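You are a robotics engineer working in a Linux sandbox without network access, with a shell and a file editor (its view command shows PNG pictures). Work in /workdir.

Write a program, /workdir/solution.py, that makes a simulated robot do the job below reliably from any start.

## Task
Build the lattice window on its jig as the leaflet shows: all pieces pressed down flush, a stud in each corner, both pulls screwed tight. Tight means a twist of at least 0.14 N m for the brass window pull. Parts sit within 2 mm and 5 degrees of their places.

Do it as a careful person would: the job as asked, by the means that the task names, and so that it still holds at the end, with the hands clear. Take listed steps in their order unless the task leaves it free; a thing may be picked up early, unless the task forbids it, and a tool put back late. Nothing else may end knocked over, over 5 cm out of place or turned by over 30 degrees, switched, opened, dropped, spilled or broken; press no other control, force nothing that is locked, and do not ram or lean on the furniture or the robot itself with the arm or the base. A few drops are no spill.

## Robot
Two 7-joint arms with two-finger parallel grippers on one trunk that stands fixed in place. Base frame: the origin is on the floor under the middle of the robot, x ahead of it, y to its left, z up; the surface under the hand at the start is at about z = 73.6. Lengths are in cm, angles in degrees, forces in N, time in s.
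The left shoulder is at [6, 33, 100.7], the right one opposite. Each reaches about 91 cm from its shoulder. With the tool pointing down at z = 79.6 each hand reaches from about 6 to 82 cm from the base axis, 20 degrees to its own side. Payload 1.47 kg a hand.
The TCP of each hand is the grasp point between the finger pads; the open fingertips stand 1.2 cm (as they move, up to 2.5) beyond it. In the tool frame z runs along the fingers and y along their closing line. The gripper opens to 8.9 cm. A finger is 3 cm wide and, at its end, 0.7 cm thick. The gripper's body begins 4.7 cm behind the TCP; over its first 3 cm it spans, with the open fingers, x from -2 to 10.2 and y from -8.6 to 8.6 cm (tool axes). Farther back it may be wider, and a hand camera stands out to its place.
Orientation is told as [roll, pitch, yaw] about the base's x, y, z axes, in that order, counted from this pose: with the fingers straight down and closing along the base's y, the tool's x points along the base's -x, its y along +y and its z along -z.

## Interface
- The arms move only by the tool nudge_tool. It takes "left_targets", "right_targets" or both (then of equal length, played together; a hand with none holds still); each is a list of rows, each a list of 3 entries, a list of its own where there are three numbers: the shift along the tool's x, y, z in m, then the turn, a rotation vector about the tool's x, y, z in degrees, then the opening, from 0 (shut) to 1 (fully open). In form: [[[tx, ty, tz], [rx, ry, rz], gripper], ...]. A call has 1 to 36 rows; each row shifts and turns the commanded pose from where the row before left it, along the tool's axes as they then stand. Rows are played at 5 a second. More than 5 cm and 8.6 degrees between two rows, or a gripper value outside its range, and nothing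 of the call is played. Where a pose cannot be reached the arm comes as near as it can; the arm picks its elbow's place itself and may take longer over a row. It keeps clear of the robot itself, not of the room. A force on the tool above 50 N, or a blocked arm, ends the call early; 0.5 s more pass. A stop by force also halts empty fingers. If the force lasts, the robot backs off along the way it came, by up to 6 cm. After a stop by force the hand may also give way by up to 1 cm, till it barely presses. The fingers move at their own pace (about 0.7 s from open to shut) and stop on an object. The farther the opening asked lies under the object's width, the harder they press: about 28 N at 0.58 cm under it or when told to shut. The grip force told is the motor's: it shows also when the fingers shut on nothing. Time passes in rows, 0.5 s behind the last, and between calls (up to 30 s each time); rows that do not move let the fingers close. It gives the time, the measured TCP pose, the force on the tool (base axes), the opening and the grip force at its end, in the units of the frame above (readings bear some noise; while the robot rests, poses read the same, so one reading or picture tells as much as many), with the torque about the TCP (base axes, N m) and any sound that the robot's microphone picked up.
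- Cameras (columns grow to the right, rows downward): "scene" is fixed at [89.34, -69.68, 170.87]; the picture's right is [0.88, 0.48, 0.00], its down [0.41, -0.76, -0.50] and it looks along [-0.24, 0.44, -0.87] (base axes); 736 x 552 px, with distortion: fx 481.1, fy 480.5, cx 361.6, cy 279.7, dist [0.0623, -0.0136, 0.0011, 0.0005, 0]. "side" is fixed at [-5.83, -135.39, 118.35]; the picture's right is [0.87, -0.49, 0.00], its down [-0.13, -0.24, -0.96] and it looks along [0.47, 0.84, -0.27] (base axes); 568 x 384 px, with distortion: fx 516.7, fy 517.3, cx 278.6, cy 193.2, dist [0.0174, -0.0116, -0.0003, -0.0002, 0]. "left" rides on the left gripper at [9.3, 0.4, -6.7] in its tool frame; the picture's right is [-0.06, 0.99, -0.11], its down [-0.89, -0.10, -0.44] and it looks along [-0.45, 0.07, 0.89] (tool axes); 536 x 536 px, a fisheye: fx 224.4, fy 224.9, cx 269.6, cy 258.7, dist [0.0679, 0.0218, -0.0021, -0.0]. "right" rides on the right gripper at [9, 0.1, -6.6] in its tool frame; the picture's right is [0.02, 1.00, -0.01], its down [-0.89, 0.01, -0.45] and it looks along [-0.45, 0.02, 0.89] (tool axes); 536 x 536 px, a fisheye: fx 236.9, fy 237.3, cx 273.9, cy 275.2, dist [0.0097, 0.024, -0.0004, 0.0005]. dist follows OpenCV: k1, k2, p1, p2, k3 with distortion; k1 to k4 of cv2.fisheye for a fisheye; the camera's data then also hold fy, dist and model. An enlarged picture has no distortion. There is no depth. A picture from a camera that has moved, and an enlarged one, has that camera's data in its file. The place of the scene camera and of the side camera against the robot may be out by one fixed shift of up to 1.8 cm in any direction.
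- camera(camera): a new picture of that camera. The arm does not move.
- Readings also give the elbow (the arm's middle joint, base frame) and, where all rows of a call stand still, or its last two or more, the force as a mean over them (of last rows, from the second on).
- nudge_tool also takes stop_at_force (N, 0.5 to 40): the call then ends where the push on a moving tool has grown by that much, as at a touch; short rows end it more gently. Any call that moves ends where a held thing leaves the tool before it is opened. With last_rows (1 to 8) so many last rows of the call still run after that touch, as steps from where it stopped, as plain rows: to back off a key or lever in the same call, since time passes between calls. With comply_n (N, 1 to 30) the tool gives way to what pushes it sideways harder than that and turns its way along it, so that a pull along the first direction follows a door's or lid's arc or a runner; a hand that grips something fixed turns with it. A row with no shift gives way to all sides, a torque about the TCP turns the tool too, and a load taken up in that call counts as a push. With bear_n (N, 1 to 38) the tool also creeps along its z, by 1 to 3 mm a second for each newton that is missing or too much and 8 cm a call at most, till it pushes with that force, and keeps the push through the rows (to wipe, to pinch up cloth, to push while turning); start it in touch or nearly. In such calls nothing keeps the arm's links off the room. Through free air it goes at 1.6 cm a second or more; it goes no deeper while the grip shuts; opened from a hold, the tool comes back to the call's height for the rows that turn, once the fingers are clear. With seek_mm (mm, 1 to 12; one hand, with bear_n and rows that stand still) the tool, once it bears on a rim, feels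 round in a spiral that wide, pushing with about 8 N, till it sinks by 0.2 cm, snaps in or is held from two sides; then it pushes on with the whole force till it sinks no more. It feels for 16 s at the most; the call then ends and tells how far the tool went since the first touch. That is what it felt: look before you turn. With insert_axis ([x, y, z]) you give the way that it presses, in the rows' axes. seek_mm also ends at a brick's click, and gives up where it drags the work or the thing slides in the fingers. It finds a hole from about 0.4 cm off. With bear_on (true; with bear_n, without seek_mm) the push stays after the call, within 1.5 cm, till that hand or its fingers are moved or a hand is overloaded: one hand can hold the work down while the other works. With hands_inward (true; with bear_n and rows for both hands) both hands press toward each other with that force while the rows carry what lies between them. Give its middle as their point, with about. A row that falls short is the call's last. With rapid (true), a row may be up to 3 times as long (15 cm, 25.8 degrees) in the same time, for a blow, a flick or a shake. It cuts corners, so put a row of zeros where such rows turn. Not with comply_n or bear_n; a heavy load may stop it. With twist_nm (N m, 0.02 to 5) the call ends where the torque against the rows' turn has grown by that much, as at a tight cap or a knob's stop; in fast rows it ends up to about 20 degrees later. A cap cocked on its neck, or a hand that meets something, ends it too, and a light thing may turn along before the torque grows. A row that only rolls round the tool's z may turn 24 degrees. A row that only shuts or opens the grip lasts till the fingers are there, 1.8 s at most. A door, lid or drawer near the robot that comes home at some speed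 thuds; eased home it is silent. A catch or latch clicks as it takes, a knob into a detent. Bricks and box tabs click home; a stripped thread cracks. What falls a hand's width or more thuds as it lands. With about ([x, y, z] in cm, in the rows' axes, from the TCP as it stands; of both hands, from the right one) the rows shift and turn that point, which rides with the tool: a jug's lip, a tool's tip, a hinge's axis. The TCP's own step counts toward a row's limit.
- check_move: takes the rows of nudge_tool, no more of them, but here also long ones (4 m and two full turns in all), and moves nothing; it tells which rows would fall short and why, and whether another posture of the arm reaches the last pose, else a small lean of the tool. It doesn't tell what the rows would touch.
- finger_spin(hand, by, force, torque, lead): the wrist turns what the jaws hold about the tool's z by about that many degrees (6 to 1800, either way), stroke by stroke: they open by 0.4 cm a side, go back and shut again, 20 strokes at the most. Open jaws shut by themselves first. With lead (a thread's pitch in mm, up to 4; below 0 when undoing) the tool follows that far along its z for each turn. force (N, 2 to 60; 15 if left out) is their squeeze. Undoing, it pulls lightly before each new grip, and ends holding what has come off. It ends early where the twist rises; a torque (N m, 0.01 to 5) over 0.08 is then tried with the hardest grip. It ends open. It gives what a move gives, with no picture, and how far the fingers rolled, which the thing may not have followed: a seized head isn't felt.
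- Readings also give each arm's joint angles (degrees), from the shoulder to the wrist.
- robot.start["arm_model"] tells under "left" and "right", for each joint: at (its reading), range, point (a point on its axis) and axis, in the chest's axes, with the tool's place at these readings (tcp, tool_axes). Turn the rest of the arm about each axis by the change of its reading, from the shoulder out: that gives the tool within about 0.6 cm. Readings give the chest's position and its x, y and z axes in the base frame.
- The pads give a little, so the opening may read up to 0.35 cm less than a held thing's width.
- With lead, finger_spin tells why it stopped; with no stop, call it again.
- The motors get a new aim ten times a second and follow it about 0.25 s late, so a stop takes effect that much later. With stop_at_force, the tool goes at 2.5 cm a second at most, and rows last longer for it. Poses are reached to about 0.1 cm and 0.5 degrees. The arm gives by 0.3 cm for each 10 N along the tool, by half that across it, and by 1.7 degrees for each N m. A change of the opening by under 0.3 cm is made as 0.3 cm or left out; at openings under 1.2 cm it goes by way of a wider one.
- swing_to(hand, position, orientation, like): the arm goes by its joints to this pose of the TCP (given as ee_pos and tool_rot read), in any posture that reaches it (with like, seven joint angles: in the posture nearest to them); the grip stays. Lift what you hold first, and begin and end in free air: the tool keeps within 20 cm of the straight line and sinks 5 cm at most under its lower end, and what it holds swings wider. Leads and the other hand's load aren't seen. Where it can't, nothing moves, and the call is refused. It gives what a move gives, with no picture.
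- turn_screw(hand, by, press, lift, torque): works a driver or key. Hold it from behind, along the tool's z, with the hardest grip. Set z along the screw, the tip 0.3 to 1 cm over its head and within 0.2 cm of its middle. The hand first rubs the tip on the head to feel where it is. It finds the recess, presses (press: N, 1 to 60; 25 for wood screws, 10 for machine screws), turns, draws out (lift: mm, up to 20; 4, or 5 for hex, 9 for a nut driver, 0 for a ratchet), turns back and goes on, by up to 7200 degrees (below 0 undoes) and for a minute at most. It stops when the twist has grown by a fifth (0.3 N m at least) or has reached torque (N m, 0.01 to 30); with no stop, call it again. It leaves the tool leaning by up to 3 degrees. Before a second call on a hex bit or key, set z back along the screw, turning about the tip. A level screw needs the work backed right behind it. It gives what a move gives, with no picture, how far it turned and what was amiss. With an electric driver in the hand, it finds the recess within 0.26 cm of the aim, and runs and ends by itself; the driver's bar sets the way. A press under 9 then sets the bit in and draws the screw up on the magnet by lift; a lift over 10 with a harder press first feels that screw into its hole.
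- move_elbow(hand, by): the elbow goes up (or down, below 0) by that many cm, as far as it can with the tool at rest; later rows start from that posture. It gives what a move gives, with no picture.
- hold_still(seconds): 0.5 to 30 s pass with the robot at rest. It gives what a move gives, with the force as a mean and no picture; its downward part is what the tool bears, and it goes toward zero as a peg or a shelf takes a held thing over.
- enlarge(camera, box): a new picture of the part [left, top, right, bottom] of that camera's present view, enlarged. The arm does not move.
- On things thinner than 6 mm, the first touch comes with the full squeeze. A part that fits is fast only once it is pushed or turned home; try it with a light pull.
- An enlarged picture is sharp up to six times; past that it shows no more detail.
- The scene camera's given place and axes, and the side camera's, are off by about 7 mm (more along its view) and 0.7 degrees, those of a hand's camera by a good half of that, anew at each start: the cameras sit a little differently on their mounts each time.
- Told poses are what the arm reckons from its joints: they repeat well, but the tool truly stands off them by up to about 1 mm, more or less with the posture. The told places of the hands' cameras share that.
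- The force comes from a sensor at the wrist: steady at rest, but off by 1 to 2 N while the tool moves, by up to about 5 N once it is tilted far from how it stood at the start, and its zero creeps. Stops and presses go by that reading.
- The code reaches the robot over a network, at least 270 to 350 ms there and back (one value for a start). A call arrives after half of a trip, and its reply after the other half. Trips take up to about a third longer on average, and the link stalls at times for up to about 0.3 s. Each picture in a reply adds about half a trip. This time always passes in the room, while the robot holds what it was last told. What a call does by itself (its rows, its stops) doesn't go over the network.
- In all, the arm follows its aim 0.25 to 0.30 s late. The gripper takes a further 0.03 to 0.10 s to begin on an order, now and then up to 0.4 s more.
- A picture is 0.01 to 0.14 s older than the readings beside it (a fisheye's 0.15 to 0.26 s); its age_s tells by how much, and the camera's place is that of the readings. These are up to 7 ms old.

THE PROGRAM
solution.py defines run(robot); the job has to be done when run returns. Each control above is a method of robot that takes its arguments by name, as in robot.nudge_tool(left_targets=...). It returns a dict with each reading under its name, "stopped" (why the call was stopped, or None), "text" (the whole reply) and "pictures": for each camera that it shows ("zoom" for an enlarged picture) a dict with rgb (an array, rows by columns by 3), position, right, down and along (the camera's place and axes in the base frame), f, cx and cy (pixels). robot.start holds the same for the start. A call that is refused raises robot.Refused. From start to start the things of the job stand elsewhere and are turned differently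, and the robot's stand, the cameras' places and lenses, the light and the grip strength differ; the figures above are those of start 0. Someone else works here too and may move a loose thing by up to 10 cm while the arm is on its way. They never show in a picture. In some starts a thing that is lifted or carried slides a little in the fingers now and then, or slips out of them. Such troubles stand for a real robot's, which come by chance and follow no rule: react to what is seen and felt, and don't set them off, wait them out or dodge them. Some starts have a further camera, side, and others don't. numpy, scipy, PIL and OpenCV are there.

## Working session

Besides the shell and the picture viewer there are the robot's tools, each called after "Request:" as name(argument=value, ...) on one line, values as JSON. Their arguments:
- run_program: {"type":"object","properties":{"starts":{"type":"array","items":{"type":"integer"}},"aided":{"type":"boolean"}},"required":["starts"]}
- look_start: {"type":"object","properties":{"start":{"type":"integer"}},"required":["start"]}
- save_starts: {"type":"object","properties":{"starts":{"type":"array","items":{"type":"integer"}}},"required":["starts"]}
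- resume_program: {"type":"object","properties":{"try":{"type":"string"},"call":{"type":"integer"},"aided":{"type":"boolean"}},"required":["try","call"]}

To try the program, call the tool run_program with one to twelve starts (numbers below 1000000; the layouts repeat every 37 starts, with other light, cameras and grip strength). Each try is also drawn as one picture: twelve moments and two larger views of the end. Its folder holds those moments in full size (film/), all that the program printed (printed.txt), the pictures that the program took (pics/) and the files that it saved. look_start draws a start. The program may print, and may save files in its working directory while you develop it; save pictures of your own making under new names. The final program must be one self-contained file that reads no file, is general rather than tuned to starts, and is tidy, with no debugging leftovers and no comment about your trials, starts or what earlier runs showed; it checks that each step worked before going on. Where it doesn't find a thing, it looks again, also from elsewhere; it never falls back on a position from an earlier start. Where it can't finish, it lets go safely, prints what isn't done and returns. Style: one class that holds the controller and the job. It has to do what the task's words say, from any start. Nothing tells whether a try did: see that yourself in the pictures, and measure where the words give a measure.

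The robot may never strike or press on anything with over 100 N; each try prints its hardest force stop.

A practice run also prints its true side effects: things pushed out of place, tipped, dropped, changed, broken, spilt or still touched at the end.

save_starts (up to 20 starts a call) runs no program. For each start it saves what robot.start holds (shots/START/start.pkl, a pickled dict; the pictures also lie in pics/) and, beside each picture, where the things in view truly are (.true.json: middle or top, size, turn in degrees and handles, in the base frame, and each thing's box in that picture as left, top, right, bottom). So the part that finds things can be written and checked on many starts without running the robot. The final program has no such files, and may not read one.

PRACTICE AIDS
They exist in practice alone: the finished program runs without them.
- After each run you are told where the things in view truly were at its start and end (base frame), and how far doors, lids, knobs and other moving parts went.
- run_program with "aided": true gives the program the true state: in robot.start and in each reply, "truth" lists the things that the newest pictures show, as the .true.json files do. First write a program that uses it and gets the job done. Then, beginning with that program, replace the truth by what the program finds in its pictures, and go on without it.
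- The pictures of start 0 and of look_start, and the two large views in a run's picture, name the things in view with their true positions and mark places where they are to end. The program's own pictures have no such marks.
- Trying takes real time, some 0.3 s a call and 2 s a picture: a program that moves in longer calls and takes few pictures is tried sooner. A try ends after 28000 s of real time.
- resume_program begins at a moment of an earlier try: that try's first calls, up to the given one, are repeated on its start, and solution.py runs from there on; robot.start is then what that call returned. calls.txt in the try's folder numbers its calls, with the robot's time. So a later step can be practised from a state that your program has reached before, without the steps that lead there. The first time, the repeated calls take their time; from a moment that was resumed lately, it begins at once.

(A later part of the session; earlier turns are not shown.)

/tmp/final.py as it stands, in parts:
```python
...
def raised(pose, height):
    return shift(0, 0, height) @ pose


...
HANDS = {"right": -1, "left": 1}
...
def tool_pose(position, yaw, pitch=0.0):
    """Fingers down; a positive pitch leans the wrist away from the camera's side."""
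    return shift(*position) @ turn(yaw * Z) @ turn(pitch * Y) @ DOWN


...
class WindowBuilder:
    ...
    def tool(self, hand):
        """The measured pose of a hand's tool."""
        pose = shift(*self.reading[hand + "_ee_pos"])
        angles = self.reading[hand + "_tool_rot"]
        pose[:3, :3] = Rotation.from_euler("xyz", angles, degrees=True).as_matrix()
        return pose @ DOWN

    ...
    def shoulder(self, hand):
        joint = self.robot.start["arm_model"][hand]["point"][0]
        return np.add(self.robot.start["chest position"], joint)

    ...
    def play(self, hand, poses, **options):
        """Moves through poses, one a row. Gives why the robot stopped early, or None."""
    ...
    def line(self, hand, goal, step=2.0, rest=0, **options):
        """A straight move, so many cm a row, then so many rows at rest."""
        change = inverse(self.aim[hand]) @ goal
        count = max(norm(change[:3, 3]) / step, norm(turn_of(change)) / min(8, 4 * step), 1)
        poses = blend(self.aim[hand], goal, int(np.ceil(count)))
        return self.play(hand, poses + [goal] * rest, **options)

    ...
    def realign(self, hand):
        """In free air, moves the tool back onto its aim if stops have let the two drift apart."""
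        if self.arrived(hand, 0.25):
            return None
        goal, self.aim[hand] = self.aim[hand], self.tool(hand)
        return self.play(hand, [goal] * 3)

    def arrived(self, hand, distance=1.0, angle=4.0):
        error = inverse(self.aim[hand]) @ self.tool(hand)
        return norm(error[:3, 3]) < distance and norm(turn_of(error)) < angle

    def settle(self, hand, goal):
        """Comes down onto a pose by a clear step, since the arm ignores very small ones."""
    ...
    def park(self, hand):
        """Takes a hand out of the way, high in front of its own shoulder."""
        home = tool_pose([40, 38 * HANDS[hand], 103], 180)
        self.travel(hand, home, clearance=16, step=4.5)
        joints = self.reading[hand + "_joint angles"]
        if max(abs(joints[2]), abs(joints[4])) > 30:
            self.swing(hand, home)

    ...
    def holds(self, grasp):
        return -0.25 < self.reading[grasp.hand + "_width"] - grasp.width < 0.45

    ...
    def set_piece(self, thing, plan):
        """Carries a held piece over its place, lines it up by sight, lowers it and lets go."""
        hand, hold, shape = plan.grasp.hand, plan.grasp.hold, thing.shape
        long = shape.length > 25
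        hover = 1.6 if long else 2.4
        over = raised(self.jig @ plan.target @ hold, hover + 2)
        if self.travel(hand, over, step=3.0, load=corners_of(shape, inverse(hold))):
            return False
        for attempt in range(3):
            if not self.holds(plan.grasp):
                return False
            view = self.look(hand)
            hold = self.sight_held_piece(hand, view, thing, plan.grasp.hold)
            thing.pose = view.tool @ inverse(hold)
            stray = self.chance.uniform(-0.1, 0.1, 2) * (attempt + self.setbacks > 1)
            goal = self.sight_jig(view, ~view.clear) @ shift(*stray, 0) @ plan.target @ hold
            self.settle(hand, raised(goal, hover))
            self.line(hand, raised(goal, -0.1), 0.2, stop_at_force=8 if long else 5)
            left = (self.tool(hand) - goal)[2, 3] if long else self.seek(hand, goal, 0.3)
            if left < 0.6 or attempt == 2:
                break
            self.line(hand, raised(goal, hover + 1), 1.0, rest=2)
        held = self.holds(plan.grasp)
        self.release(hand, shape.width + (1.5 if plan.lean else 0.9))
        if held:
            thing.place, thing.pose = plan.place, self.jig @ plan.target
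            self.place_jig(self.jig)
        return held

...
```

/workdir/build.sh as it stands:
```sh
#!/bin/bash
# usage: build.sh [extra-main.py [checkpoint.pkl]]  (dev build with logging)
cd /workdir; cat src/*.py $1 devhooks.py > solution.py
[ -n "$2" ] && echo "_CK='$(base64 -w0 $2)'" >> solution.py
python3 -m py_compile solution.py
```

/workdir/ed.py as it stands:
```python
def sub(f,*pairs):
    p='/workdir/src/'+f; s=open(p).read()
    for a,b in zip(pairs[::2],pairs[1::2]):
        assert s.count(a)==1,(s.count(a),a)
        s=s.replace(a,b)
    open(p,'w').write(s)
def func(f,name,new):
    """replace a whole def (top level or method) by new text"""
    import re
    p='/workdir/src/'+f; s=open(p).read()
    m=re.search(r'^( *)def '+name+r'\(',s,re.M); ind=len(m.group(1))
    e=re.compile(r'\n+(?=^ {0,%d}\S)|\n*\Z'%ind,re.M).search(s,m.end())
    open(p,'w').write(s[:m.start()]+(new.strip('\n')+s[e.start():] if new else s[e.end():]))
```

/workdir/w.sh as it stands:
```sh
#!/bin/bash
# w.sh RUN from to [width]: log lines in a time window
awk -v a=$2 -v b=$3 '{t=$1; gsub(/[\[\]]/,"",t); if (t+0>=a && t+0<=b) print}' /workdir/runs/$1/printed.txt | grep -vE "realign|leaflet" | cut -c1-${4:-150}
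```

```bash
cd /workdir && ./w.sh 053_start85 750 1620 170 | grep -v "jig seen\|in hand\|inspect stud\|inspect pull\|leaflet"; echo; ./w.sh 053_start59 270 800 170 | grep -v "jig seen\|in hand\|inspect stud\|inspect pull\|leaflet"
```

```text
[764] plan short lattice bar 0.28 [0. 0. 0.] 0
[764] take short lattice bar right [2.3  0.   0.75] 0 2.8
[777]   closed  1.19 [-0.    0.02 -0.06]
[782]   STOP stopped in row 8 (right hand): the held thing left the tool; the commanded pose is now the [ 60.69 -23.97   8.94] [ 2.08 22.13 -0.08]
[782] SETBACK 1
[830] inspect piece short lattice bar [ 58.08 -29.66  75.41] [0.96 0.4  0.64 0.42 0.96 0.44 0.4  0.39 0.63 0.37 0.42 0.43] -> 0 [-0. -0.  1.] view 101
[846] survey missing [] views 91
[846] plan short lattice bar 0.28 [0. 0. 0.] 0
[846] take short lattice bar right [2.3  0.   0.75] 0 2.8
[867]   closed  1.19 [ 0.    0.03 -0.03]
[870]   STOP stopped in row 1 (right hand): the held thing left the tool; the commanded pose is now the [ 60.25 -29.35   8.45] [ 2.52 27.51  0.41]
[870] SETBACK 2
[919] inspect piece short lattice bar [ 58.31 -29.58  75.44] [0.95 0.39 0.63 0.41 0.95 0.48 0.4  0.39 0.63 0.32 0.5  0.45] -> 0 [-0. -0.  1.] view 119
[931] survey missing [] views 109
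[931] plan short lattice bar 0.77 [0. 0. 0.] 0
[931] take short lattice bar right [2.3  0.   0.75] 0 2.8
[948]   closed  1.19 [ 0.01  0.02 -0.04]
[953]   STOP stopped in row 7 (right hand): the held thing left the tool; the commanded pose is now the [ 61.79 -13.46   8.97] [ 0.98 11.62 -0.11]
[953] SETBACK 3
[988]   wood short lattice bar [ 58.53 -23.54  74.38] 163.56 [0.62]
[1002] inspect piece short lattice bar [ 58.53 -23.54  75.28] [0.37 0.44 0.49 0.87 0.45 0.4  0.43 0.3  0.57 0.63 0.87 0.87] -> 3 [ 0. -1.  0.] view 137
[1002] survey missing [] views 127
[1002] plan short lattice bar 0.42 [ 0.  -4.4  0. ] 0
[1002] take short lattice bar right [-2.3   0.    0.75] 0 2.8
[1020]   closed  1.19 [-0.03  0.01  0.  ]
[1036]   lowered left 0.03 [0.07 0.08] [0.2, -0.6, 3.2] None
[1054] plan short lattice bar 0.28 [ 0.  -8.8  0. ] 0
[1054] take short lattice bar right [2.3  0.   0.75] 0 2.8
[1071]   closed  1.19 [ 0.02 -0.02 -0.05]
[1091]   SOUGHT [-0.08  0.01  0.71] [-0.16 -0.03 -0.04]  it sank a [ 0.5  0.1 -0.3]
[1091]   lowered left -0.04 [-0.16 -0.03] [1.0, 0.1, 0.7] None
[1110] plan short lattice bar 6.18 [0. 0. 0.] 0
[1110] take short lattice bar right [-6.9   0.45  0.9 ] 0 3.4
[1113]   ENDS 1.783789
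[1122]   closed  1.81 [-0.   -0.01 -0.08]
[1143]   handed left None [1.81, [1.6, 1.1, -0.9], 1.19, [-0.6, 0.0, 2.2]]
[1166]   lowered left 0.12 [0.08 0.04] [1.8, 0.1, 2.9] None
[1186] move stud 0.55 from [37.51 -1.97 76.48] [0. 0. 1.] to [ 70.86 -15.29  76.25] [0. 0. 1.] 0.27 3.3
[1186] take stud right [0.  0.  1.4] 0 2.8
[1217]   closed  1.59 [ 0.   -0.02  0.01]
[1226]   hole [-0.05 -0.07  0.05] 1.0 view 155
[1232]   beside -0.0 True [1.3 0.2 0.5]
[1241]   lowered [ 0.    0.   -0.03] of 1.23 [1.1, 0.4, 0.0]
[1250]   press right [  9.8  -13.8    3.25] pitch 0.0 proud -0.14 [0.2, 0.1, 2.2] None
[1254] move stud 0.57 from [38.12 -9.52 76.48] [0. 0. 1.] to [ 51.37 -16.22  76.26] [0. 0. 1.] 0.27 3.3
[1254] take stud right [0.  0.  1.4] 0 3.3
[1272]   closed  1.59 [0.04 0.02 0.02]
[1277]   hole [ 0.02 -0.01  0.04] 1.0 view 159
[1282]   beside 0.05 True [ 1.3 -0.1  0.8]
[1290]   lowered [-0.05  0.    0.01] of 1.23 [1.4, 0.5, 0.7]
[1298]   press right [ -9.8  -13.8    3.25] pitch 0.0 proud -0.14 [0.8, -0.3, 1.8] None
[1302] move stud 0.58 from [ 53.65 -26.96  76.48] [0. 0. 1.] to [50.01 11.35 76.26] [0. 0. 1.] 0.27 3.3
[1302] take stud right [0.  0.  1.4] 0 3.3
[1321]   closed  1.59 [ 0.05 -0.04  0.01]
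[1329]   hole [ 0.04 -0.03  0.04] 1.0 view 163
[1334]   beside 0.02 True [1.3 0.3 0.5]
[1344]   lowered [ 0.06  0.01 -0.04] of 1.23 [1.0, 0.3, 0.5]
[1352]   press right [-9.8  13.8   3.25] pitch 0.0 proud -0.13 [1.4, -0.1, 1.1] None
[1358] move stud 18.05 from [37.63 10.76 75.27] [ 0.45 -0.89  0.  ] to [56.44 20.87 75.28] [-0. -1.  0.] 0 3.9
[1358] take stud left [0.6  0.15 1.9 ] 0 3.3
[1368]   seen [0.02 0.01 0.  ] [-0. -0. -0.] 0.79 True
[1374]   seen [-0.04 -0.03  0.  ] [-0. -0. -0.] 0.69 True
[1381]   closed  3.24 [ 0.01 -0.06 -0.  ]
[1383] SETBACK 1
[1432] survey missing [] views 167
[1432] move stud 16.34 from [37.55 11.02 75.3 ] [ 0.89 -0.45 -0.08] to [56.43 20.87 75.38] [-0. -1.  0.] 0.11 3.3
[1432] take stud left [ 0.6  -0.    2.05] 1 3.3
[1443]   seen [-0.01 -0.03  0.  ] [-0. -0.  0.] 0.77 True
[1448]   closed  1.57 [ 0.04 -0.   -0.04]
[1453]   STOP stopped in row 9 (left hand): the held thing left the tool; the commanded pose is now the  [53.97 17.92  8.84] [ 2.46  1.11 -2.46]
[1453] SETBACK 2
[1504] survey missing [] views 182
[1504] move stud 21.46 from [51.83 14.9  75.28] [-1.   -0.07  0.03] to [51.43 16.85 75.27] [-0.5   0.87  0.  ] 0 4.7
[1504] take stud right [ 0.58 -0.86  1.4 ] 0 3.7
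[1516]   seen [ 0.1  -0.01  0.  ] [ 0.  0. -0.] 0.54 True
[1522]   seen [-0.03 -0.14  0.  ] [ 0.  0. -0.] 0.38 True
[1527]   closed  2.97 [ 0.   -0.01  0.02]
[1531]   STOP stopped in row 6 (right hand): the held thing left the tool; the commanded pose is now the [52.01 17.01  8.96] [-0.56  1.54 -2.56]
[1531] SETBACK 3
[1593] survey missing [] views 197
[1593] move stud 9.66 from [53.82 24.19 75.29] [-0.96  0.27 -0.05] to [69.55 12.28 76.92] [0. 0. 1.] 0.94 3.3
[1593] take stud right [-0.74  0.    1.48] 63 3.3
[1616]   closed  1.59 [-0.03 -0.01 -0.05]

[273] plan long frame piece 1.02 [9.8 0.  0. ] 0
[273] take long frame piece right [-2.2   0.    0.94] 19 3.5
[293]   closed  2.4 [-0.01  0.02 -0.02]
[299]   STOP stopped in row 19 (right hand): the held thing left the tool; the commanded pose is now th [70.97 -1.97  8.11] [ 0.  -0.1  0. ]
[299] SETBACK 1
[336]   wood long frame piece [71.32  1.53 74.07] 90.24 [0.58]
[336]   wood rack [71.87 53.38 74.03] 172.8 [0.18]
[336]   wood short lattice bar [ 58.36 -34.54  74.15] 1.08 [0.65]
[349] inspect piece long frame piece [71.32  1.53 74.97] [0.27 0.43 0.32 0.27 0.3  0.34 0.24 0.52 0.54 0.32 0.28 0.24] -> 1 [0.01 1.   0.  ] view 61
[365] inspect piece short lattice bar [ 58.36 -34.53  75.05] [0.85 0.39 0.59 0.49 0.85 0.49 0.36 0.37 0.58 0.43 0.5  0.48] -> 0 [-0.  0.  1.] view 64
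[365] survey missing [] views 51
[365] plan long frame piece 2.77 [9.8 0.  0. ] 0
[365] take long frame piece right [-6.6  -0.15  0.9 ] 1 3.4
[373]   seen [ 0.01 -0.02  0.09] [-0.01  0.08 -0.6 ] 0.53 True
[381]   seen [ 0.01 -0.05  0.08] [-0.02  0.06 -0.44] 0.48 True
[388]   closed  3.43 [-0.23  0.08 -0.01]
[390] SETBACK 2
[398]   UNWIND right [167.2, 37.1, -122.2, 150.0, 24.0, 34.9, 26.6]
[434]   wood short lattice bar [ 62.05 -29.21  74.16] 9.02 [0.59]
[434]   wood short lattice bar [ 58.4  -34.56  74.13] 1.21 [0.49]
[434]   wood short lattice bar [87.32  5.57 74.03] 154.5 [0.]
[434]   wood short lattice bar [ 53.18 -24.81  74.17] 0.87 [0.63]
[434]   wood short lattice bar [ 58.39 -34.51  74.19] 1.16 [0.5  0.31 0.35 0.3  0.39 0.32 0.34 0.49]
[434]   wood short lattice bar [86.59  5.44 74.39] 154.5 [0. 0. 0. 0. 0. 0. 0. 0.]
[434]   wood short lattice bar [85.14  6.57 75.69] 154.5 [0. 0. 0. 0. 0. 0. 0. 0.]
[434]   wood short lattice bar [83.78  8.37 77.03] 154.5 [0. 0. 0. 0. 0. 0. 0. 0.]
[434]   wood short lattice bar [ 58.4  -34.56  74.13] 1.21 [0.49]
[455] inspect piece long frame piece [71.35  1.37 74.98] [0.28 0.49 0.32 0.27 0.45 0.35 0.3  0.44 0.53 0.31 0.27 0.26] -> 1 [ 0.02  1.   -0.  ] view 79
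[455] survey missing [] views 69
[455] plan long frame piece 3.39 [9.8 0.  0. ] 0
[455] take long frame piece right [-6.6  -0.15  0.9 ] 1 2.9
[469]   seen [ 0.02 -0.03  0.02] [-0.01  0.09 -0.66] 0.53 True
[472]   seen [ 0.01 -0.1   0.05] [-0.01  0.06 -0.66] 0.47 True
[479]   closed  2.93 [-0.24  0.01 -0.08]
[481] SETBACK 3
[516]   wood long frame piece [71.11  1.44 74.06] 90.46 [0.61]
[516]   wood short lattice bar [ 62.   -29.19  74.1 ] 8.76 [0.69]
[516]   wood short lattice bar [ 58.39 -34.54  74.08] 1.11 [0.54]
[516]   wood short lattice bar [90.06  4.34 74.03] 153.0 [0.01]
[516]   wood short lattice bar [ 53.14 -24.83  74.15] 0.95 [0.53]
[516]   wood short lattice bar [90.35  5.32 74.31] 152.49 [0.01 0.01 0.   0.   0.   0.02 0.02 0.02]
[516]   wood short lattice bar [ 58.38 -34.6   74.12] 0.89 [0.51 0.33 0.38 0.34 0.39 0.34 0.41 0.49]
[516]   wood short lattice bar [ 53.13 -24.91  74.22] 0.9 [0.51 0.39 0.35 0.38 0.4  0.39 0.33 0.51]
[516]   wood short lattice bar [88.46  5.61 75.73] 153.0 [0.   0.01 0.   0.   0.   0.   0.   0.01]
[516]   wood short lattice bar [71.89  5.63 77.45] 90.47 [0.55 0.56 0.64 0.64 0.73 0.75 0.65 0.59]
[516]   wood short lattice bar [86.61  6.75 76.58] 152.69 [0.   0.   0.   0.   0.   0.01 0.01 0.  ]
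[516]   wood short lattice bar [ 58.39 -34.54  74.08] 1.11 [0.54]
[538] inspect piece long frame piece [71.11  1.44 74.96] [0.22 0.33 0.28 0.13 0.28 0.52 0.32 0.28 0.51 0.35 0.35 0.32] -> 1 [0.02 0.84 0.55] view 94
[548] inspect piece short lattice bar [71.54  5.65 76.63] [0.3  0.29 0.38 0.31 0.73 0.55 0.52 0.49 0.49 0.42 0.44 0.74] -> 2 [ 0.02  0.02 -1.  ] view 97
[564] survey missing [] views 84
[564] plan long frame piece 7.53 [9.8 0.  0. ] 0
[564] take long frame piece right [2.2  0.85 1.14] 14 4.2
[570]   seen [ 0.05 -0.57 -0.07] [0.   0.01 0.91] 0.76 True
[574]   ENDS 1.5986328
[574]   seen [-0.   -0.33  0.  ] [-0.    0.   -0.14] 0.79 True
[580]   closed  4.25 [-0.06 -0.01 -0.07]
[582] SETBACK 4
[619]   wood long frame piece [70.98  1.59 74.05] 90.78 [0.62]
[619]   wood short lattice bar [ 58.36 -34.47  74.09] 0.91 [0.69]
[632] inspect piece long frame piece [70.98  1.59 74.95] [0.27 0.16 0.32 0.13 0.42 0.48 0.28 0.27 0.53 0.3  0.44 0.35] -> 2 [ 0.02 -0.03 -1.  ] view 115
[647] inspect piece short lattice bar [ 53.09 -24.85  75.11] [0.87 0.43 0.57 0.47 0.87 0.47 0.4  0.32 0.55 0.46 0.44 0.53] -> 0 [-0.  0.  1.] view 118
[647] survey missing [] views 105
[647] plan long frame piece 4.41 [9.8 0.  0. ] 0
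[647] take long frame piece left [2.2  0.   0.25] 27 4.0
[668]   closed  2.4 [-0.01 -0.05 -0.05]
[670]   SLID [-0.01  0.04 -0.57] [-0.01  2.   -0.14] 0.96
[673]   STOP stopped in row 8 (left hand): the held thing left the tool; the commanded pose is now the  [66.01  4.98 17.3 ] [-24.04  -0.76   1.74]
[673]   handed left stopped in row 8 (left hand): the held thing left the tool; the commanded pose is now the measured one [8.83, [-0.8, -0.3, -0.2], 0.0, [-1.4, -2.1, -0
[678] SETBACK 5
[717]   wood long frame piece [71.64  2.41 73.99] 91.54 [0.51]
[717]   wood short frame piece [71.66 -1.4  74.04] 91.59 [0.59]
[717]   wood long frame piece [72.12 52.66 74.04] 172.83 [0.29]
[717]   wood long frame piece [72.1  53.04 73.78] 172.01 [0.53 0.26 0.31 0.44 0.45 0.41 0.37 0.47]
[717]   wood long frame piece [72.19 52.47 75.13] 171.85 [0.48 0.27 0.27 0.35 0.43 0.37 0.36 0.47]
[717]   wood long frame piece [70.78  2.2  77.42] 91.63 [0.65 0.46 0.4  0.64 0.93 0.55 0.74 0.56]
[735] inspect piece long frame piece [71.01  2.21 76.55] [0.27 0.15 0.29 0.19 0.96 0.64 0.49 0.56 0.47 0.66 0.49 0.75] -> 2 [-0.    0.35 -0.94] view 134
[744] inspect piece short frame piece [71.66 -1.4  74.94] [0.21 0.21 0.18 0.21 0.31 0.29 0.19 0.25 0.31 0.25 0.21 0.29] -> 1 [ 0.  1. -0.] view 137
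[744] survey missing [] views 124
[744] plan long frame piece 3.26 [9.8 0.  0. ] 0
[744] take long frame piece right [-6.6  -0.    0.95] 20 3.5
[762]   closed  2.4 [ 0.02  0.05 -0.1 ]
[782]   handed left None [2.4, [-2.6, -0.3, 0.3], 2.4, [0.7, -2.7, -1.4]]
```

```bash
cd /workdir && cat > e.py <<'EOF'
from ed import *
sub('f_control.py',
'''        """Takes a hand out of the way, high in front of its own shoulder."""
        home = tool_pose([40, 38 * HANDS[hand], 103], 180)
''','''        """Takes a hand high up and out to its own side, where the other arm can't meet it."""
        home = tool_pose([37, 54 * HANDS[hand], 103], 180)
''',
'''        goal, self.aim[hand] = self.aim[hand], self.tool(hand)
        return self.play(hand, [goal] * 3)
''','''        near = self.arrived(hand, 3, 7)
        goal, self.aim[hand] = self.aim[hand], self.tool(hand)
        return self.play(hand, [goal] * 3) if near else "the arm is held back"
''')
sub('g_pieces.py',
'''            self.settle(hand, raised(goal, hover))
            self.line(hand, raised(goal, -0.1), 0.2, stop_at_force=8 if long else 5)
''','''            self.settle(hand, raised(goal, hover))
            if not self.holds(plan.grasp):
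                return False
            self.line(hand, raised(goal, -0.1), 0.2, stop_at_force=8 if long else 5)
''')
EOF
PYTHONPATH=/workdir python3 e.py && ./build.sh && python3 final.py && python3 - <<'EOF'
import glob, json, numpy as np
from PIL import Image
fs=[f for n in (80,81,83,86,90,95,111,115) for f in glob.glob(f'/workdir/shots/{n}/pics/*side.png')][:6]
print(fs)
ims=[Image.open(f).resize((568,384)) for f in fs]
W=Image.new('RGB',(568*2,384*((len(ims)+1)//2)))
for i,im in enumerate(ims): W.paste(im,(568*(i%2),384*(i//2)))
W.save('/workdir/m1.png')
EOF
```

```text
2016 lines; long: []
unused globals []
unknown self attrs set()
['/workdir/shots/80/pics/000_side.png', '/workdir/shots/81/pics/000_side.png', '/workdir/shots/83/pics/000_side.png', '/workdir/shots/86/pics/000_side.png', '/workdir/shots/90/pics/000_side.png', '/workdir/shots/95/pics/000_side.png']
```

View /workdir/m1.png

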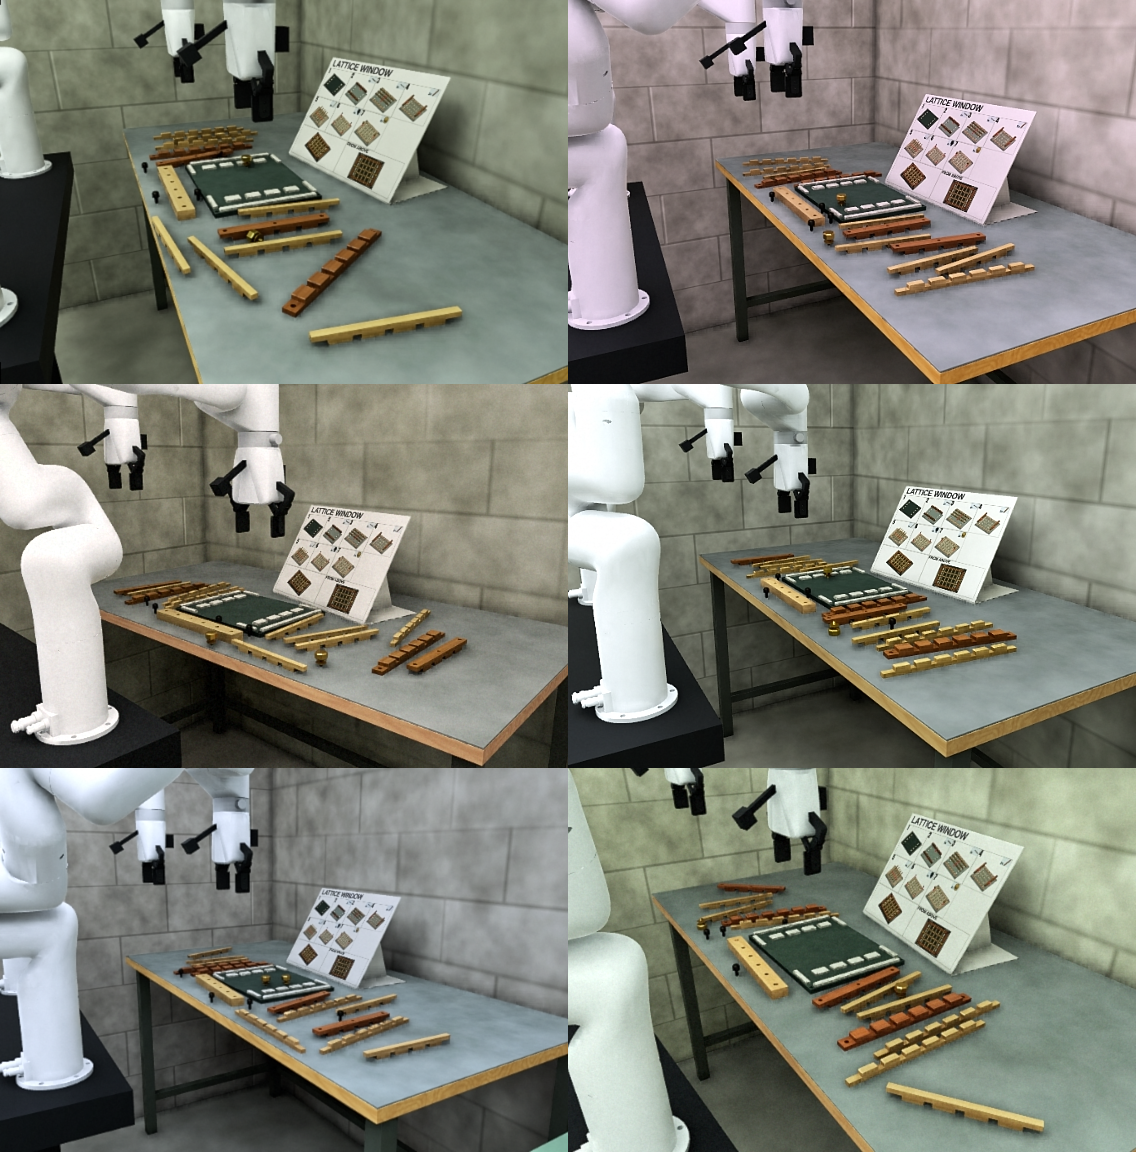

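Request:
run_program(starts=[89,90,91,92,93,94,95,96,97,98,99,100])

```text
start 89: the program ran to its end; ended at 1883 s after 909 calls; force stops 1, the hardest at 53 N; side effects: none; picture: runs/055_start89/film.png
truly, at the start (base frame, cm): long frame piece middle [58.3, -64.8, 74.7], turned 1.0 degrees; long frame piece middle [56.7, 35.2, 74.7], turned 171.0 degrees; long lattice bar middle [59.4, 17.0, 74.7], turned 1.0 degrees; long lattice bar middle [58.1, 21.3, 74.7], turned -1.0 degrees; long lattice bar middle [52.7, -70.4, 74.7], turned -173.0 degrees; short frame piece middle [55.7, -33.8, 74.7], turned 1.0 degrees; short frame piece middle [58.5, -42.0, 74.7], turned -2.0 degrees; short lattice bar middle [61.3, -49.9, 74.7], turned -1.0 degrees; short lattice bar middle [54.2, 6.2, 74.7], turned 175.0 degrees; short lattice bar middle [54.6, -54.0, 74.7], turned -7.0 degrees; short lattice bar middle [51.5, -58.3, 74.7], turned -11.0 degrees; short lattice bar middle [59.7, 12.2, 74.7], turned -177.0 degrees; iron corner stud middle [42.0, 17.5, 75.3], turned 144.0 degrees; iron corner stud middle [38.7, -18.8, 75.3], turned 17.0 degrees; iron corner stud middle [39.0, -36.1, 75.3], turned -41.0 degrees; iron corner stud middle [47.3, -18.6, 75.3], turned -59.0 degrees
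truly, at the end (base frame, cm): long frame piece middle [70.5, -15.7, 75.9], turned 86.0 degrees; long frame piece middle [50.9, -14.5, 75.9], turned 86.0 degrees; long lattice bar middle [65.3, -15.4, 75.9], turned 86.0 degrees; long lattice bar middle [56.1, -14.8, 75.9], turned -94.0 degrees; long lattice bar middle [60.7, -15.1, 75.9], turned -94.0 degrees; short frame piece middle [61.6, -1.3, 75.9], turned -4.0 degrees; short frame piece middle [59.8, -28.9, 75.9], turned -4.0 degrees; short lattice bar middle [60.7, -15.1, 75.9], turned -4.0 degrees; short lattice bar middle [60.9, -10.7, 75.9], turned 176.0 degrees; short lattice bar middle [60.4, -19.5, 75.9], turned -4.0 degrees; short lattice bar middle [60.1, -23.9, 75.9], turned -4.0 degrees; short lattice bar middle [61.2, -6.3, 75.9], turned 176.0 degrees; iron corner stud middle [51.8, -0.7, 76.7], turned 131.0 degrees; iron corner stud middle [50.0, -28.2, 76.7], turned 14.0 degrees; iron corner stud middle [69.6, -29.5, 76.7], turned -85.0 degrees; iron corner stud middle [71.3, -2.0, 76.7], turned -33.0 degrees
 None
[1877] swing refused
The window is built.
                                                                                                                                                                                                                                                                                                                                                                                                                                                                                                                                                                                                                                                                                                                                                                                                                                                                                                                                                                                                                                                                                                                                                                                                                                                                                                   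                                                                                                                                                                                                                                                                                                                                                                                                                                                                                                                                                                                                                                                                                                                                                                                                                                                                                                                                                                                                                                                                                                                                                                                                                                               .

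start 90: the program ran to its end; ended at 1703 s after 760 calls; force stops 0; side effects: none; picture: runs/055_start90/film.png
truly, at the start (base frame, cm): long frame piece middle [68.4, 25.3, 74.8], turned 0.0 degrees; long frame piece middle [64.5, 30.4, 74.8], turned 0.0 degrees; long lattice bar middle [49.9, -31.6, 74.8], turned 91.0 degrees; long lattice bar middle [67.7, -45.4, 74.8], turned -167.0 degrees; long lattice bar middle [69.8, -24.8, 74.8], turned -169.0 degrees; short frame piece middle [66.5, -19.5, 74.8], turned 16.0 degrees; short frame piece middle [68.1, -39.5, 74.8], turned -174.0 degrees; short lattice bar middle [67.4, 34.4, 74.8], turned 2.0 degrees; short lattice bar middle [80.9, -29.4, 74.8], turned 9.0 degrees; short lattice bar middle [69.4, -56.1, 74.8], turned 178.0 degrees; short lattice bar middle [71.6, 53.2, 74.8], turned -160.0 degrees; short lattice bar middle [67.9, 39.7, 74.8], turned -2.0 degrees; iron corner stud middle [47.7, -5.1, 75.4], turned 117.0 degrees; iron corner stud middle [53.8, -15.5, 75.4], turned -175.0 degrees; iron corner stud middle [49.9, 25.2, 75.4], turned 76.0 degrees; iron corner stud middle [68.2, -34.6, 75.4], turned -39.0 degrees
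truly, at the end (base frame, cm): long frame piece middle [60.3, 3.6, 76.0], turned -88.0 degrees; long frame piece middle [79.9, 4.3, 76.0], turned -88.0 degrees; long lattice bar middle [74.7, 4.1, 76.0], turned 92.0 degrees; long lattice bar middle [65.6, 3.8, 76.0], turned -88.0 degrees; long lattice bar middle [70.2, 3.9, 76.0], turned -88.0 degrees; short frame piece middle [69.6, 17.7, 76.0], turned 2.0 degrees; short frame piece middle [70.7, -9.9, 76.0], turned -178.0 degrees; short lattice bar middle [70.2, 3.9, 76.0], turned 2.0 degrees; short lattice bar middle [70.3, -0.4, 76.0], turned 2.0 degrees; short lattice bar middle [70.5, -4.8, 76.0], turned -178.0 degrees; short lattice bar middle [70.0, 8.3, 76.0], turned -178.0 degrees; short lattice bar middle [69.8, 12.7, 76.0], turned 2.0 degrees; iron corner stud middle [79.4, 18.1, 76.8], turned 156.0 degrees; iron corner stud middle [59.8, 17.3, 76.8], turned -151.0 degrees; iron corner stud middle [80.5, -9.5, 76.8], turned 11.0 degrees; iron corner stud middle [60.9, -10.2, 76.8], turned -25.0 degrees
 0.02 [0.3, 0.9, 0.4] None
The window is built.
                                                                                                                                                                                                                                                                                                                                                                                                                                                                                                                                                                                                                                                                                                                                                                                                                                                                                                                                                                                                                                                                                                                                                                                                                                                                                                                  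                                                                                                                                                                                                                                                                                                                                                                                                                                                                                                                                                                                                                                                                                                                                                                                                                                                                                                                                                                                                                                                                                                                                                                                                                                .

start 91: the program ran to its end; ended at 1810 s after 812 calls; force stops 0; side effects: none; picture: runs/055_start91/film.png
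truly, at the start (base frame, cm): long frame piece middle [61.5, 7.9, 75.6], turned -3.0 degrees; long frame piece middle [66.4, 32.0, 75.6], turned -4.0 degrees; long lattice bar middle [58.0, -65.6, 75.6], turned -9.0 degrees; long lattice bar middle [64.1, 17.3, 75.6], turned 169.0 degrees; long lattice bar middle [72.5, 42.2, 75.6], turned 12.0 degrees; short frame piece middle [77.2, -51.7, 75.6], turned -11.0 degrees; short frame piece middle [64.5, -40.9, 75.6], turned 178.0 degrees; short lattice bar middle [62.7, -36.1, 75.6], turned 173.0 degrees; short lattice bar middle [59.6, -46.5, 75.6], turned 6.0 degrees; short lattice bar middle [63.9, 22.7, 75.6], turned 163.0 degrees; short lattice bar middle [57.8, -30.5, 75.6], turned 170.0 degrees; short lattice bar middle [61.6, -57.6, 75.6], turned 14.0 degrees; iron corner stud middle [46.0, -11.7, 76.2], turned 21.0 degrees; iron corner stud middle [48.6, -36.5, 76.2], turned -22.0 degrees; iron corner stud middle [43.9, -15.7, 76.2], turned 42.0 degrees; iron corner stud middle [45.9, -40.2, 76.2], turned -77.0 degrees
truly, at the end (base frame, cm): long frame piece middle [76.6, -11.6, 76.8], turned 88.0 degrees; long frame piece middle [57.0, -10.9, 76.8], turned -92.0 degrees; long lattice bar middle [71.4, -11.4, 76.8], turned -92.0 degrees; long lattice bar middle [62.2, -11.1, 76.8], turned 88.0 degrees; long lattice bar middle [66.8, -11.2, 76.8], turned -92.0 degrees; short frame piece middle [67.3, 2.5, 76.8], turned -2.0 degrees; short frame piece middle [66.3, -25.0, 76.8], turned 178.0 degrees; short lattice bar middle [66.8, -11.2, 76.8], turned 178.0 degrees; short lattice bar middle [66.7, -15.6, 76.8], turned -2.0 degrees; short lattice bar middle [67.1, -2.4, 76.8], turned 178.0 degrees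; short lattice bar middle [66.9, -6.8, 76.8], turned 178.0 degrees; short lattice bar middle [66.5, -20.0, 76.8], turned 178.0 degrees; iron corner stud middle [77.1, 2.2, 77.6], turned 22.0 degrees; iron corner stud middle [56.6, -24.7, 77.6], turned -14.0 degrees; iron corner stud middle [57.5, 2.9, 77.6], turned 50.0 degrees; iron corner stud middle [76.2, -25.3, 77.6], turned -47.0 degrees
0.01 [-0.1, 0.0, 1.3] None
The window is built.
                                                                                                                                                                                                                                                                                                                                                                                                                                                                                                                                                                                                                                                                                                                                                                                                                                                                                                                                                                                                                                                                                                                                                                                                                                                                                                                                                                                                                                                                                                                                                                                                                                                                                                                                                                                                                                                                                                                                                                                                                                  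                                                                                                                                                                                                                                                                                                                                                                                                                                                                                                                .

start 92: the program ran to its end; ended at 1843 s after 833 calls; force stops 0; side effects: none; picture: runs/055_start92/film.png
truly, at the start (base frame, cm): long frame piece middle [58.3, -35.4, 75.4], turned 179.0 degrees; long frame piece middle [61.8, 25.0, 75.4], turned -4.0 degrees; long lattice bar middle [63.9, 30.9, 75.4], turned 2.0 degrees; long lattice bar middle [65.4, -27.5, 75.4], turned -6.0 degrees; long lattice bar middle [68.8, 49.8, 75.4], turned 34.0 degrees; short frame piece middle [54.8, -41.1, 75.4], turned -175.0 degrees; short frame piece middle [67.1, 35.4, 75.4], turned 177.0 degrees; short lattice bar middle [63.7, -31.6, 75.4], turned 0.0 degrees; short lattice bar middle [57.1, 19.6, 75.4], turned -173.0 degrees; short lattice bar middle [65.8, -18.9, 75.4], turned 4.0 degrees; short lattice bar middle [69.8, -54.0, 75.4], turned -2.0 degrees; short lattice bar middle [59.0, -47.2, 75.4], turned 9.0 degrees; iron corner stud middle [44.9, -6.3, 76.0], turned 67.0 degrees; iron corner stud middle [51.5, -21.0, 76.0], turned -79.0 degrees; iron corner stud middle [44.1, -13.2, 76.0], turned -140.0 degrees; iron corner stud middle [43.4, 11.5, 76.0], turned -79.0 degrees
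truly, at the end (base frame, cm): long frame piece middle [76.6, -0.8, 76.6], turned -90.0 degrees; long frame piece middle [57.0, -0.7, 76.6], turned -90.0 degrees; long lattice bar middle [62.2, -0.7, 76.6], turned -90.0 degrees; long lattice bar middle [71.4, -0.8, 76.6], turned 90.0 degrees; long lattice bar middle [66.8, -0.7, 76.6], turned -90.0 degrees; short frame piece middle [66.8, -14.5, 76.6], turned 180.0 degrees; short frame piece middle [66.9, 13.1, 76.6], turned 180.0 degrees; short lattice bar middle [66.8, -0.7, 76.6], turned 0.0 degrees; short lattice bar middle [66.9, 8.1, 76.6], turned 180.0 degrees; short lattice bar middle [66.9, 3.7, 76.6], turned 0.0 degrees; short lattice bar middle [66.8, -9.5, 76.6], turned 0.0 degrees; short lattice bar middle [66.8, -5.1, 76.6], turned 0.0 degrees; iron corner stud middle [76.6, -14.6, 77.4], turned 81.0 degrees; iron corner stud middle [57.1, 13.1, 77.4], turned -47.0 degrees; iron corner stud middle [57.0, -14.5, 77.4], turned -157.0 degrees; iron corner stud middle [76.7, 13.0, 77.4], turned -64.0 degrees
0.03 [-0.2, 0.4, 1.0] None
The window is built.
                                                                                                                                                                                                                                                                                                                                                                                                                                                                                                                                                                                                                                                                                                                                                                                                                                                                                                                                                                                                                                                                                                                                                                                                                                                                                                              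                                                                                                                                                                                                                                                                                                                                                                                                                                                                                                                                                                                                                                                                                                                                                                                                                                                                                                                                                                                                                                                                                                                                                                                                                                    .

start 93: the program ran to its end; ended at 1734 s after 785 calls; force stops 0; side effects: none; picture: runs/055_start93/film.png
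truly, at the start (base frame, cm): long frame piece middle [60.8, 31.6, 75.7], turned -7.0 degrees; long frame piece middle [64.3, 50.9, 75.7], turned -180.0 degrees; long lattice bar middle [58.9, 62.1, 75.7], turned 12.0 degrees; long lattice bar middle [58.4, 45.2, 75.7], turned 3.0 degrees; long lattice bar middle [77.1, -37.6, 75.7], turned 177.0 degrees; short frame piece middle [50.2, -20.2, 75.7], turned -91.0 degrees; short frame piece middle [73.1, 42.0, 75.7], turned -166.0 degrees; short lattice bar middle [65.1, -21.8, 75.7], turned 6.0 degrees; short lattice bar middle [69.8, -25.6, 75.7], turned 11.0 degrees; short lattice bar middle [75.9, -47.6, 75.7], turned 4.0 degrees; short lattice bar middle [69.3, -31.6, 75.7], turned -1.0 degrees; short lattice bar middle [65.7, -16.8, 75.7], turned -5.0 degrees; iron corner stud middle [51.5, 37.1, 76.3], turned -22.0 degrees; iron corner stud middle [66.9, 27.2, 76.3], turned -63.0 degrees; iron corner stud middle [53.4, 4.0, 76.3], turned 177.0 degrees; iron corner stud middle [61.1, -11.2, 76.3], turned -6.0 degrees
truly, at the end (base frame, cm): long frame piece middle [57.4, 9.0, 76.9], turned -84.0 degrees; long frame piece middle [76.9, 10.9, 76.9], turned 96.0 degrees; long lattice bar middle [71.7, 10.4, 76.9], turned -84.0 degrees; long lattice bar middle [67.2, 9.9, 76.9], turned -84.0 degrees; long lattice bar middle [62.6, 9.5, 76.9], turned -84.0 degrees; short frame piece middle [68.5, -3.8, 76.9], turned 5.0 degrees; short frame piece middle [65.9, 23.7, 76.9], turned -174.0 degrees; short lattice bar middle [66.7, 14.3, 76.9], turned 6.0 degrees; short lattice bar middle [67.2, 9.9, 76.9], turned 6.0 degrees; short lattice bar middle [68.0, 1.2, 76.9], turned 6.0 degrees; short lattice bar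 middle [67.6, 5.6, 76.9], turned 6.0 degrees; short lattice bar middle [66.3, 18.7, 76.9], turned 6.0 degrees; iron corner stud middle [56.1, 22.7, 77.7], turned -39.0 degrees; iron corner stud middle [78.3, -2.8, 77.7], turned 0.0 degrees; iron corner stud middle [75.6, 24.7, 77.7], turned 156.0 degrees; iron corner stud middle [58.8, -4.7, 77.7], turned 15.0 degrees
ealign [ 0.46 -0.24  0.01]
The window is built.
                                                                                                                                                                                                                                                                                                                                                                                                                                                                                                                                                                                                                                                                                                                                                                                                                                                                                                                                                                                                                                                                                                                                                                                                                                                                                                                                                                                                                                                                                                                                                                                                                                                                                                                                                                                                                                                                                                                                                                                                                                                            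                                                                                                                                                                                                                                                                                                                                                                                                                                                                                      .

start 94: the program ran to its end; ended at 1662 s after 755 calls; force stops 0; side effects: none; picture: runs/055_start94/film.png
truly, at the start (base frame, cm): long frame piece middle [63.4, 25.0, 74.0], turned 8.0 degrees; long frame piece middle [62.2, 30.0, 74.0], turned 9.0 degrees; long lattice bar middle [68.1, -20.5, 74.0], turned -168.0 degrees; long lattice bar middle [76.9, -42.5, 74.0], turned -2.0 degrees; long lattice bar middle [62.5, 37.4, 74.0], turned -174.0 degrees; short frame piece middle [66.9, -14.0, 74.0], turned -3.0 degrees; short frame piece middle [56.4, 55.8, 74.0], turned 179.0 degrees; short lattice bar middle [69.1, -24.3, 74.0], turned 5.0 degrees; short lattice bar middle [75.2, -26.7, 74.0], turned 4.0 degrees; short lattice bar middle [67.5, -33.5, 74.0], turned 1.0 degrees; short lattice bar middle [68.6, -37.9, 74.0], turned 7.0 degrees; short lattice bar middle [60.8, 41.6, 74.0], turned -170.0 degrees; iron corner stud middle [43.2, 32.3, 74.6], turned 56.0 degrees; iron corner stud middle [49.8, -20.0, 74.6], turned 76.0 degrees; iron corner stud middle [47.5, -6.6, 74.6], turned -105.0 degrees; iron corner stud middle [52.7, 3.9, 74.6], turned -134.0 degrees
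truly, at the end (base frame, cm): long frame piece middle [77.4, 7.6, 75.2], turned -83.0 degrees; long frame piece middle [57.9, 5.3, 75.2], turned -83.0 degrees; long lattice bar middle [63.1, 5.9, 75.2], turned -83.0 degrees; long lattice bar middle [67.6, 6.4, 75.2], turned 97.0 degrees; long lattice bar middle [72.2, 7.0, 75.2], turned 97.0 degrees; short frame piece middle [69.3, -7.2, 75.2], turned 7.0 degrees; short frame piece middle [65.9, 20.1, 75.2], turned -173.0 degrees; short lattice bar middle [67.1, 10.8, 75.2], turned 7.0 degrees; short lattice bar middle [68.2, 2.1, 75.2], turned 7.0 degrees; short lattice bar middle [67.6, 6.5, 75.2], turned 7.0 degrees; short lattice bar middle [68.7, -2.3, 75.2], turned 7.0 degrees; short lattice bar middle [66.5, 15.2, 75.2], turned -173.0 degrees; iron corner stud middle [59.6, -8.4, 76.0], turned 15.0 degrees; iron corner stud middle [56.2, 18.9, 76.0], turned 102.0 degrees; iron corner stud middle [75.7, 21.3, 76.0], turned -94.0 degrees; iron corner stud middle [79.1, -6.1, 76.0], turned -129.0 degrees
ealign [-0.33 -0.23 -0.09]
The window is built.
                                                                                                                                                                                                                                                                                                                                                                                                                                                                                                                                                                                                                                                                                                                                                                                                                                                                                                                                                                                                                                                                                                                                                                                                                                                                                                                       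                                                                                                                                                                                                                                                                                                                                                                                                                                                                                                                                                                                                                                                                                                                                                                                                                                                                                                                                                                                                                                                                                                                                                                                                                           .

start 95: the program ran to its end; ended at 1706 s after 794 calls; force stops 0; side effects: none; picture: runs/055_start95/film.png
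truly, at the start (base frame, cm): long frame piece middle [55.0, -33.3, 75.8], turned 175.0 degrees; long frame piece middle [61.5, 27.4, 75.8], turned -14.0 degrees; long lattice bar middle [57.8, -38.9, 75.8], turned -3.0 degrees; long lattice bar middle [50.1, -41.4, 75.8], turned 176.0 degrees; long lattice bar middle [61.9, 22.2, 75.8], turned 161.0 degrees; short frame piece middle [54.4, -18.9, 75.8], turned 2.0 degrees; short frame piece middle [66.7, 51.8, 75.8], turned 135.0 degrees; short lattice bar middle [58.1, -29.4, 75.8], turned -7.0 degrees; short lattice bar middle [57.2, -23.5, 75.8], turned 4.0 degrees; short lattice bar middle [57.6, 43.5, 75.8], turned 171.0 degrees; short lattice bar middle [54.3, 35.8, 75.8], turned -177.0 degrees; short lattice bar middle [44.7, -54.7, 75.8], turned -58.0 degrees; iron corner stud middle [59.3, 18.5, 76.4], turned 31.0 degrees; iron corner stud middle [44.2, 23.9, 76.4], turned 40.0 degrees; iron corner stud middle [40.1, 24.7, 76.4], turned 159.0 degrees; iron corner stud middle [37.4, 2.6, 76.4], turned -170.0 degrees
truly, at the end (base frame, cm): long frame piece middle [49.6, 2.1, 77.0], turned -95.0 degrees; long frame piece middle [69.2, 0.5, 77.0], turned -95.0 degrees; long lattice bar middle [59.4, 1.3, 77.0], turned 85.0 degrees; long lattice bar middle [54.8, 1.7, 77.0], turned -95.0 degrees; long lattice bar middle [64.0, 0.9, 77.0], turned 85.0 degrees; short frame piece middle [58.3, -12.4, 77.0], turned -5.0 degrees; short frame piece middle [60.5, 15.0, 77.0], turned 175.0 degrees; short lattice bar middle [59.1, -3.1, 77.0], turned -5.0 degrees; short lattice bar middle [59.4, 1.3, 77.0], turned -5.0 degrees; short lattice bar middle [60.1, 10.1, 77.0], turned 175.0 degrees; short lattice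 bar middle [59.8, 5.7, 77.0], turned 175.0 degrees; short lattice bar middle [58.7, -7.4, 77.0], turned -5.0 degrees; iron corner stud middle [68.1, -13.2, 77.8], turned -50.0 degrees; iron corner stud middle [50.8, 15.9, 77.8], turned 37.0 degrees; iron corner stud middle [48.5, -11.6, 77.8], turned 126.0 degrees; iron corner stud middle [70.3, 14.2, 77.8], turned -157.0 degrees
 0.0 [-1.2, 0.0, 2.7] None
The window is built.
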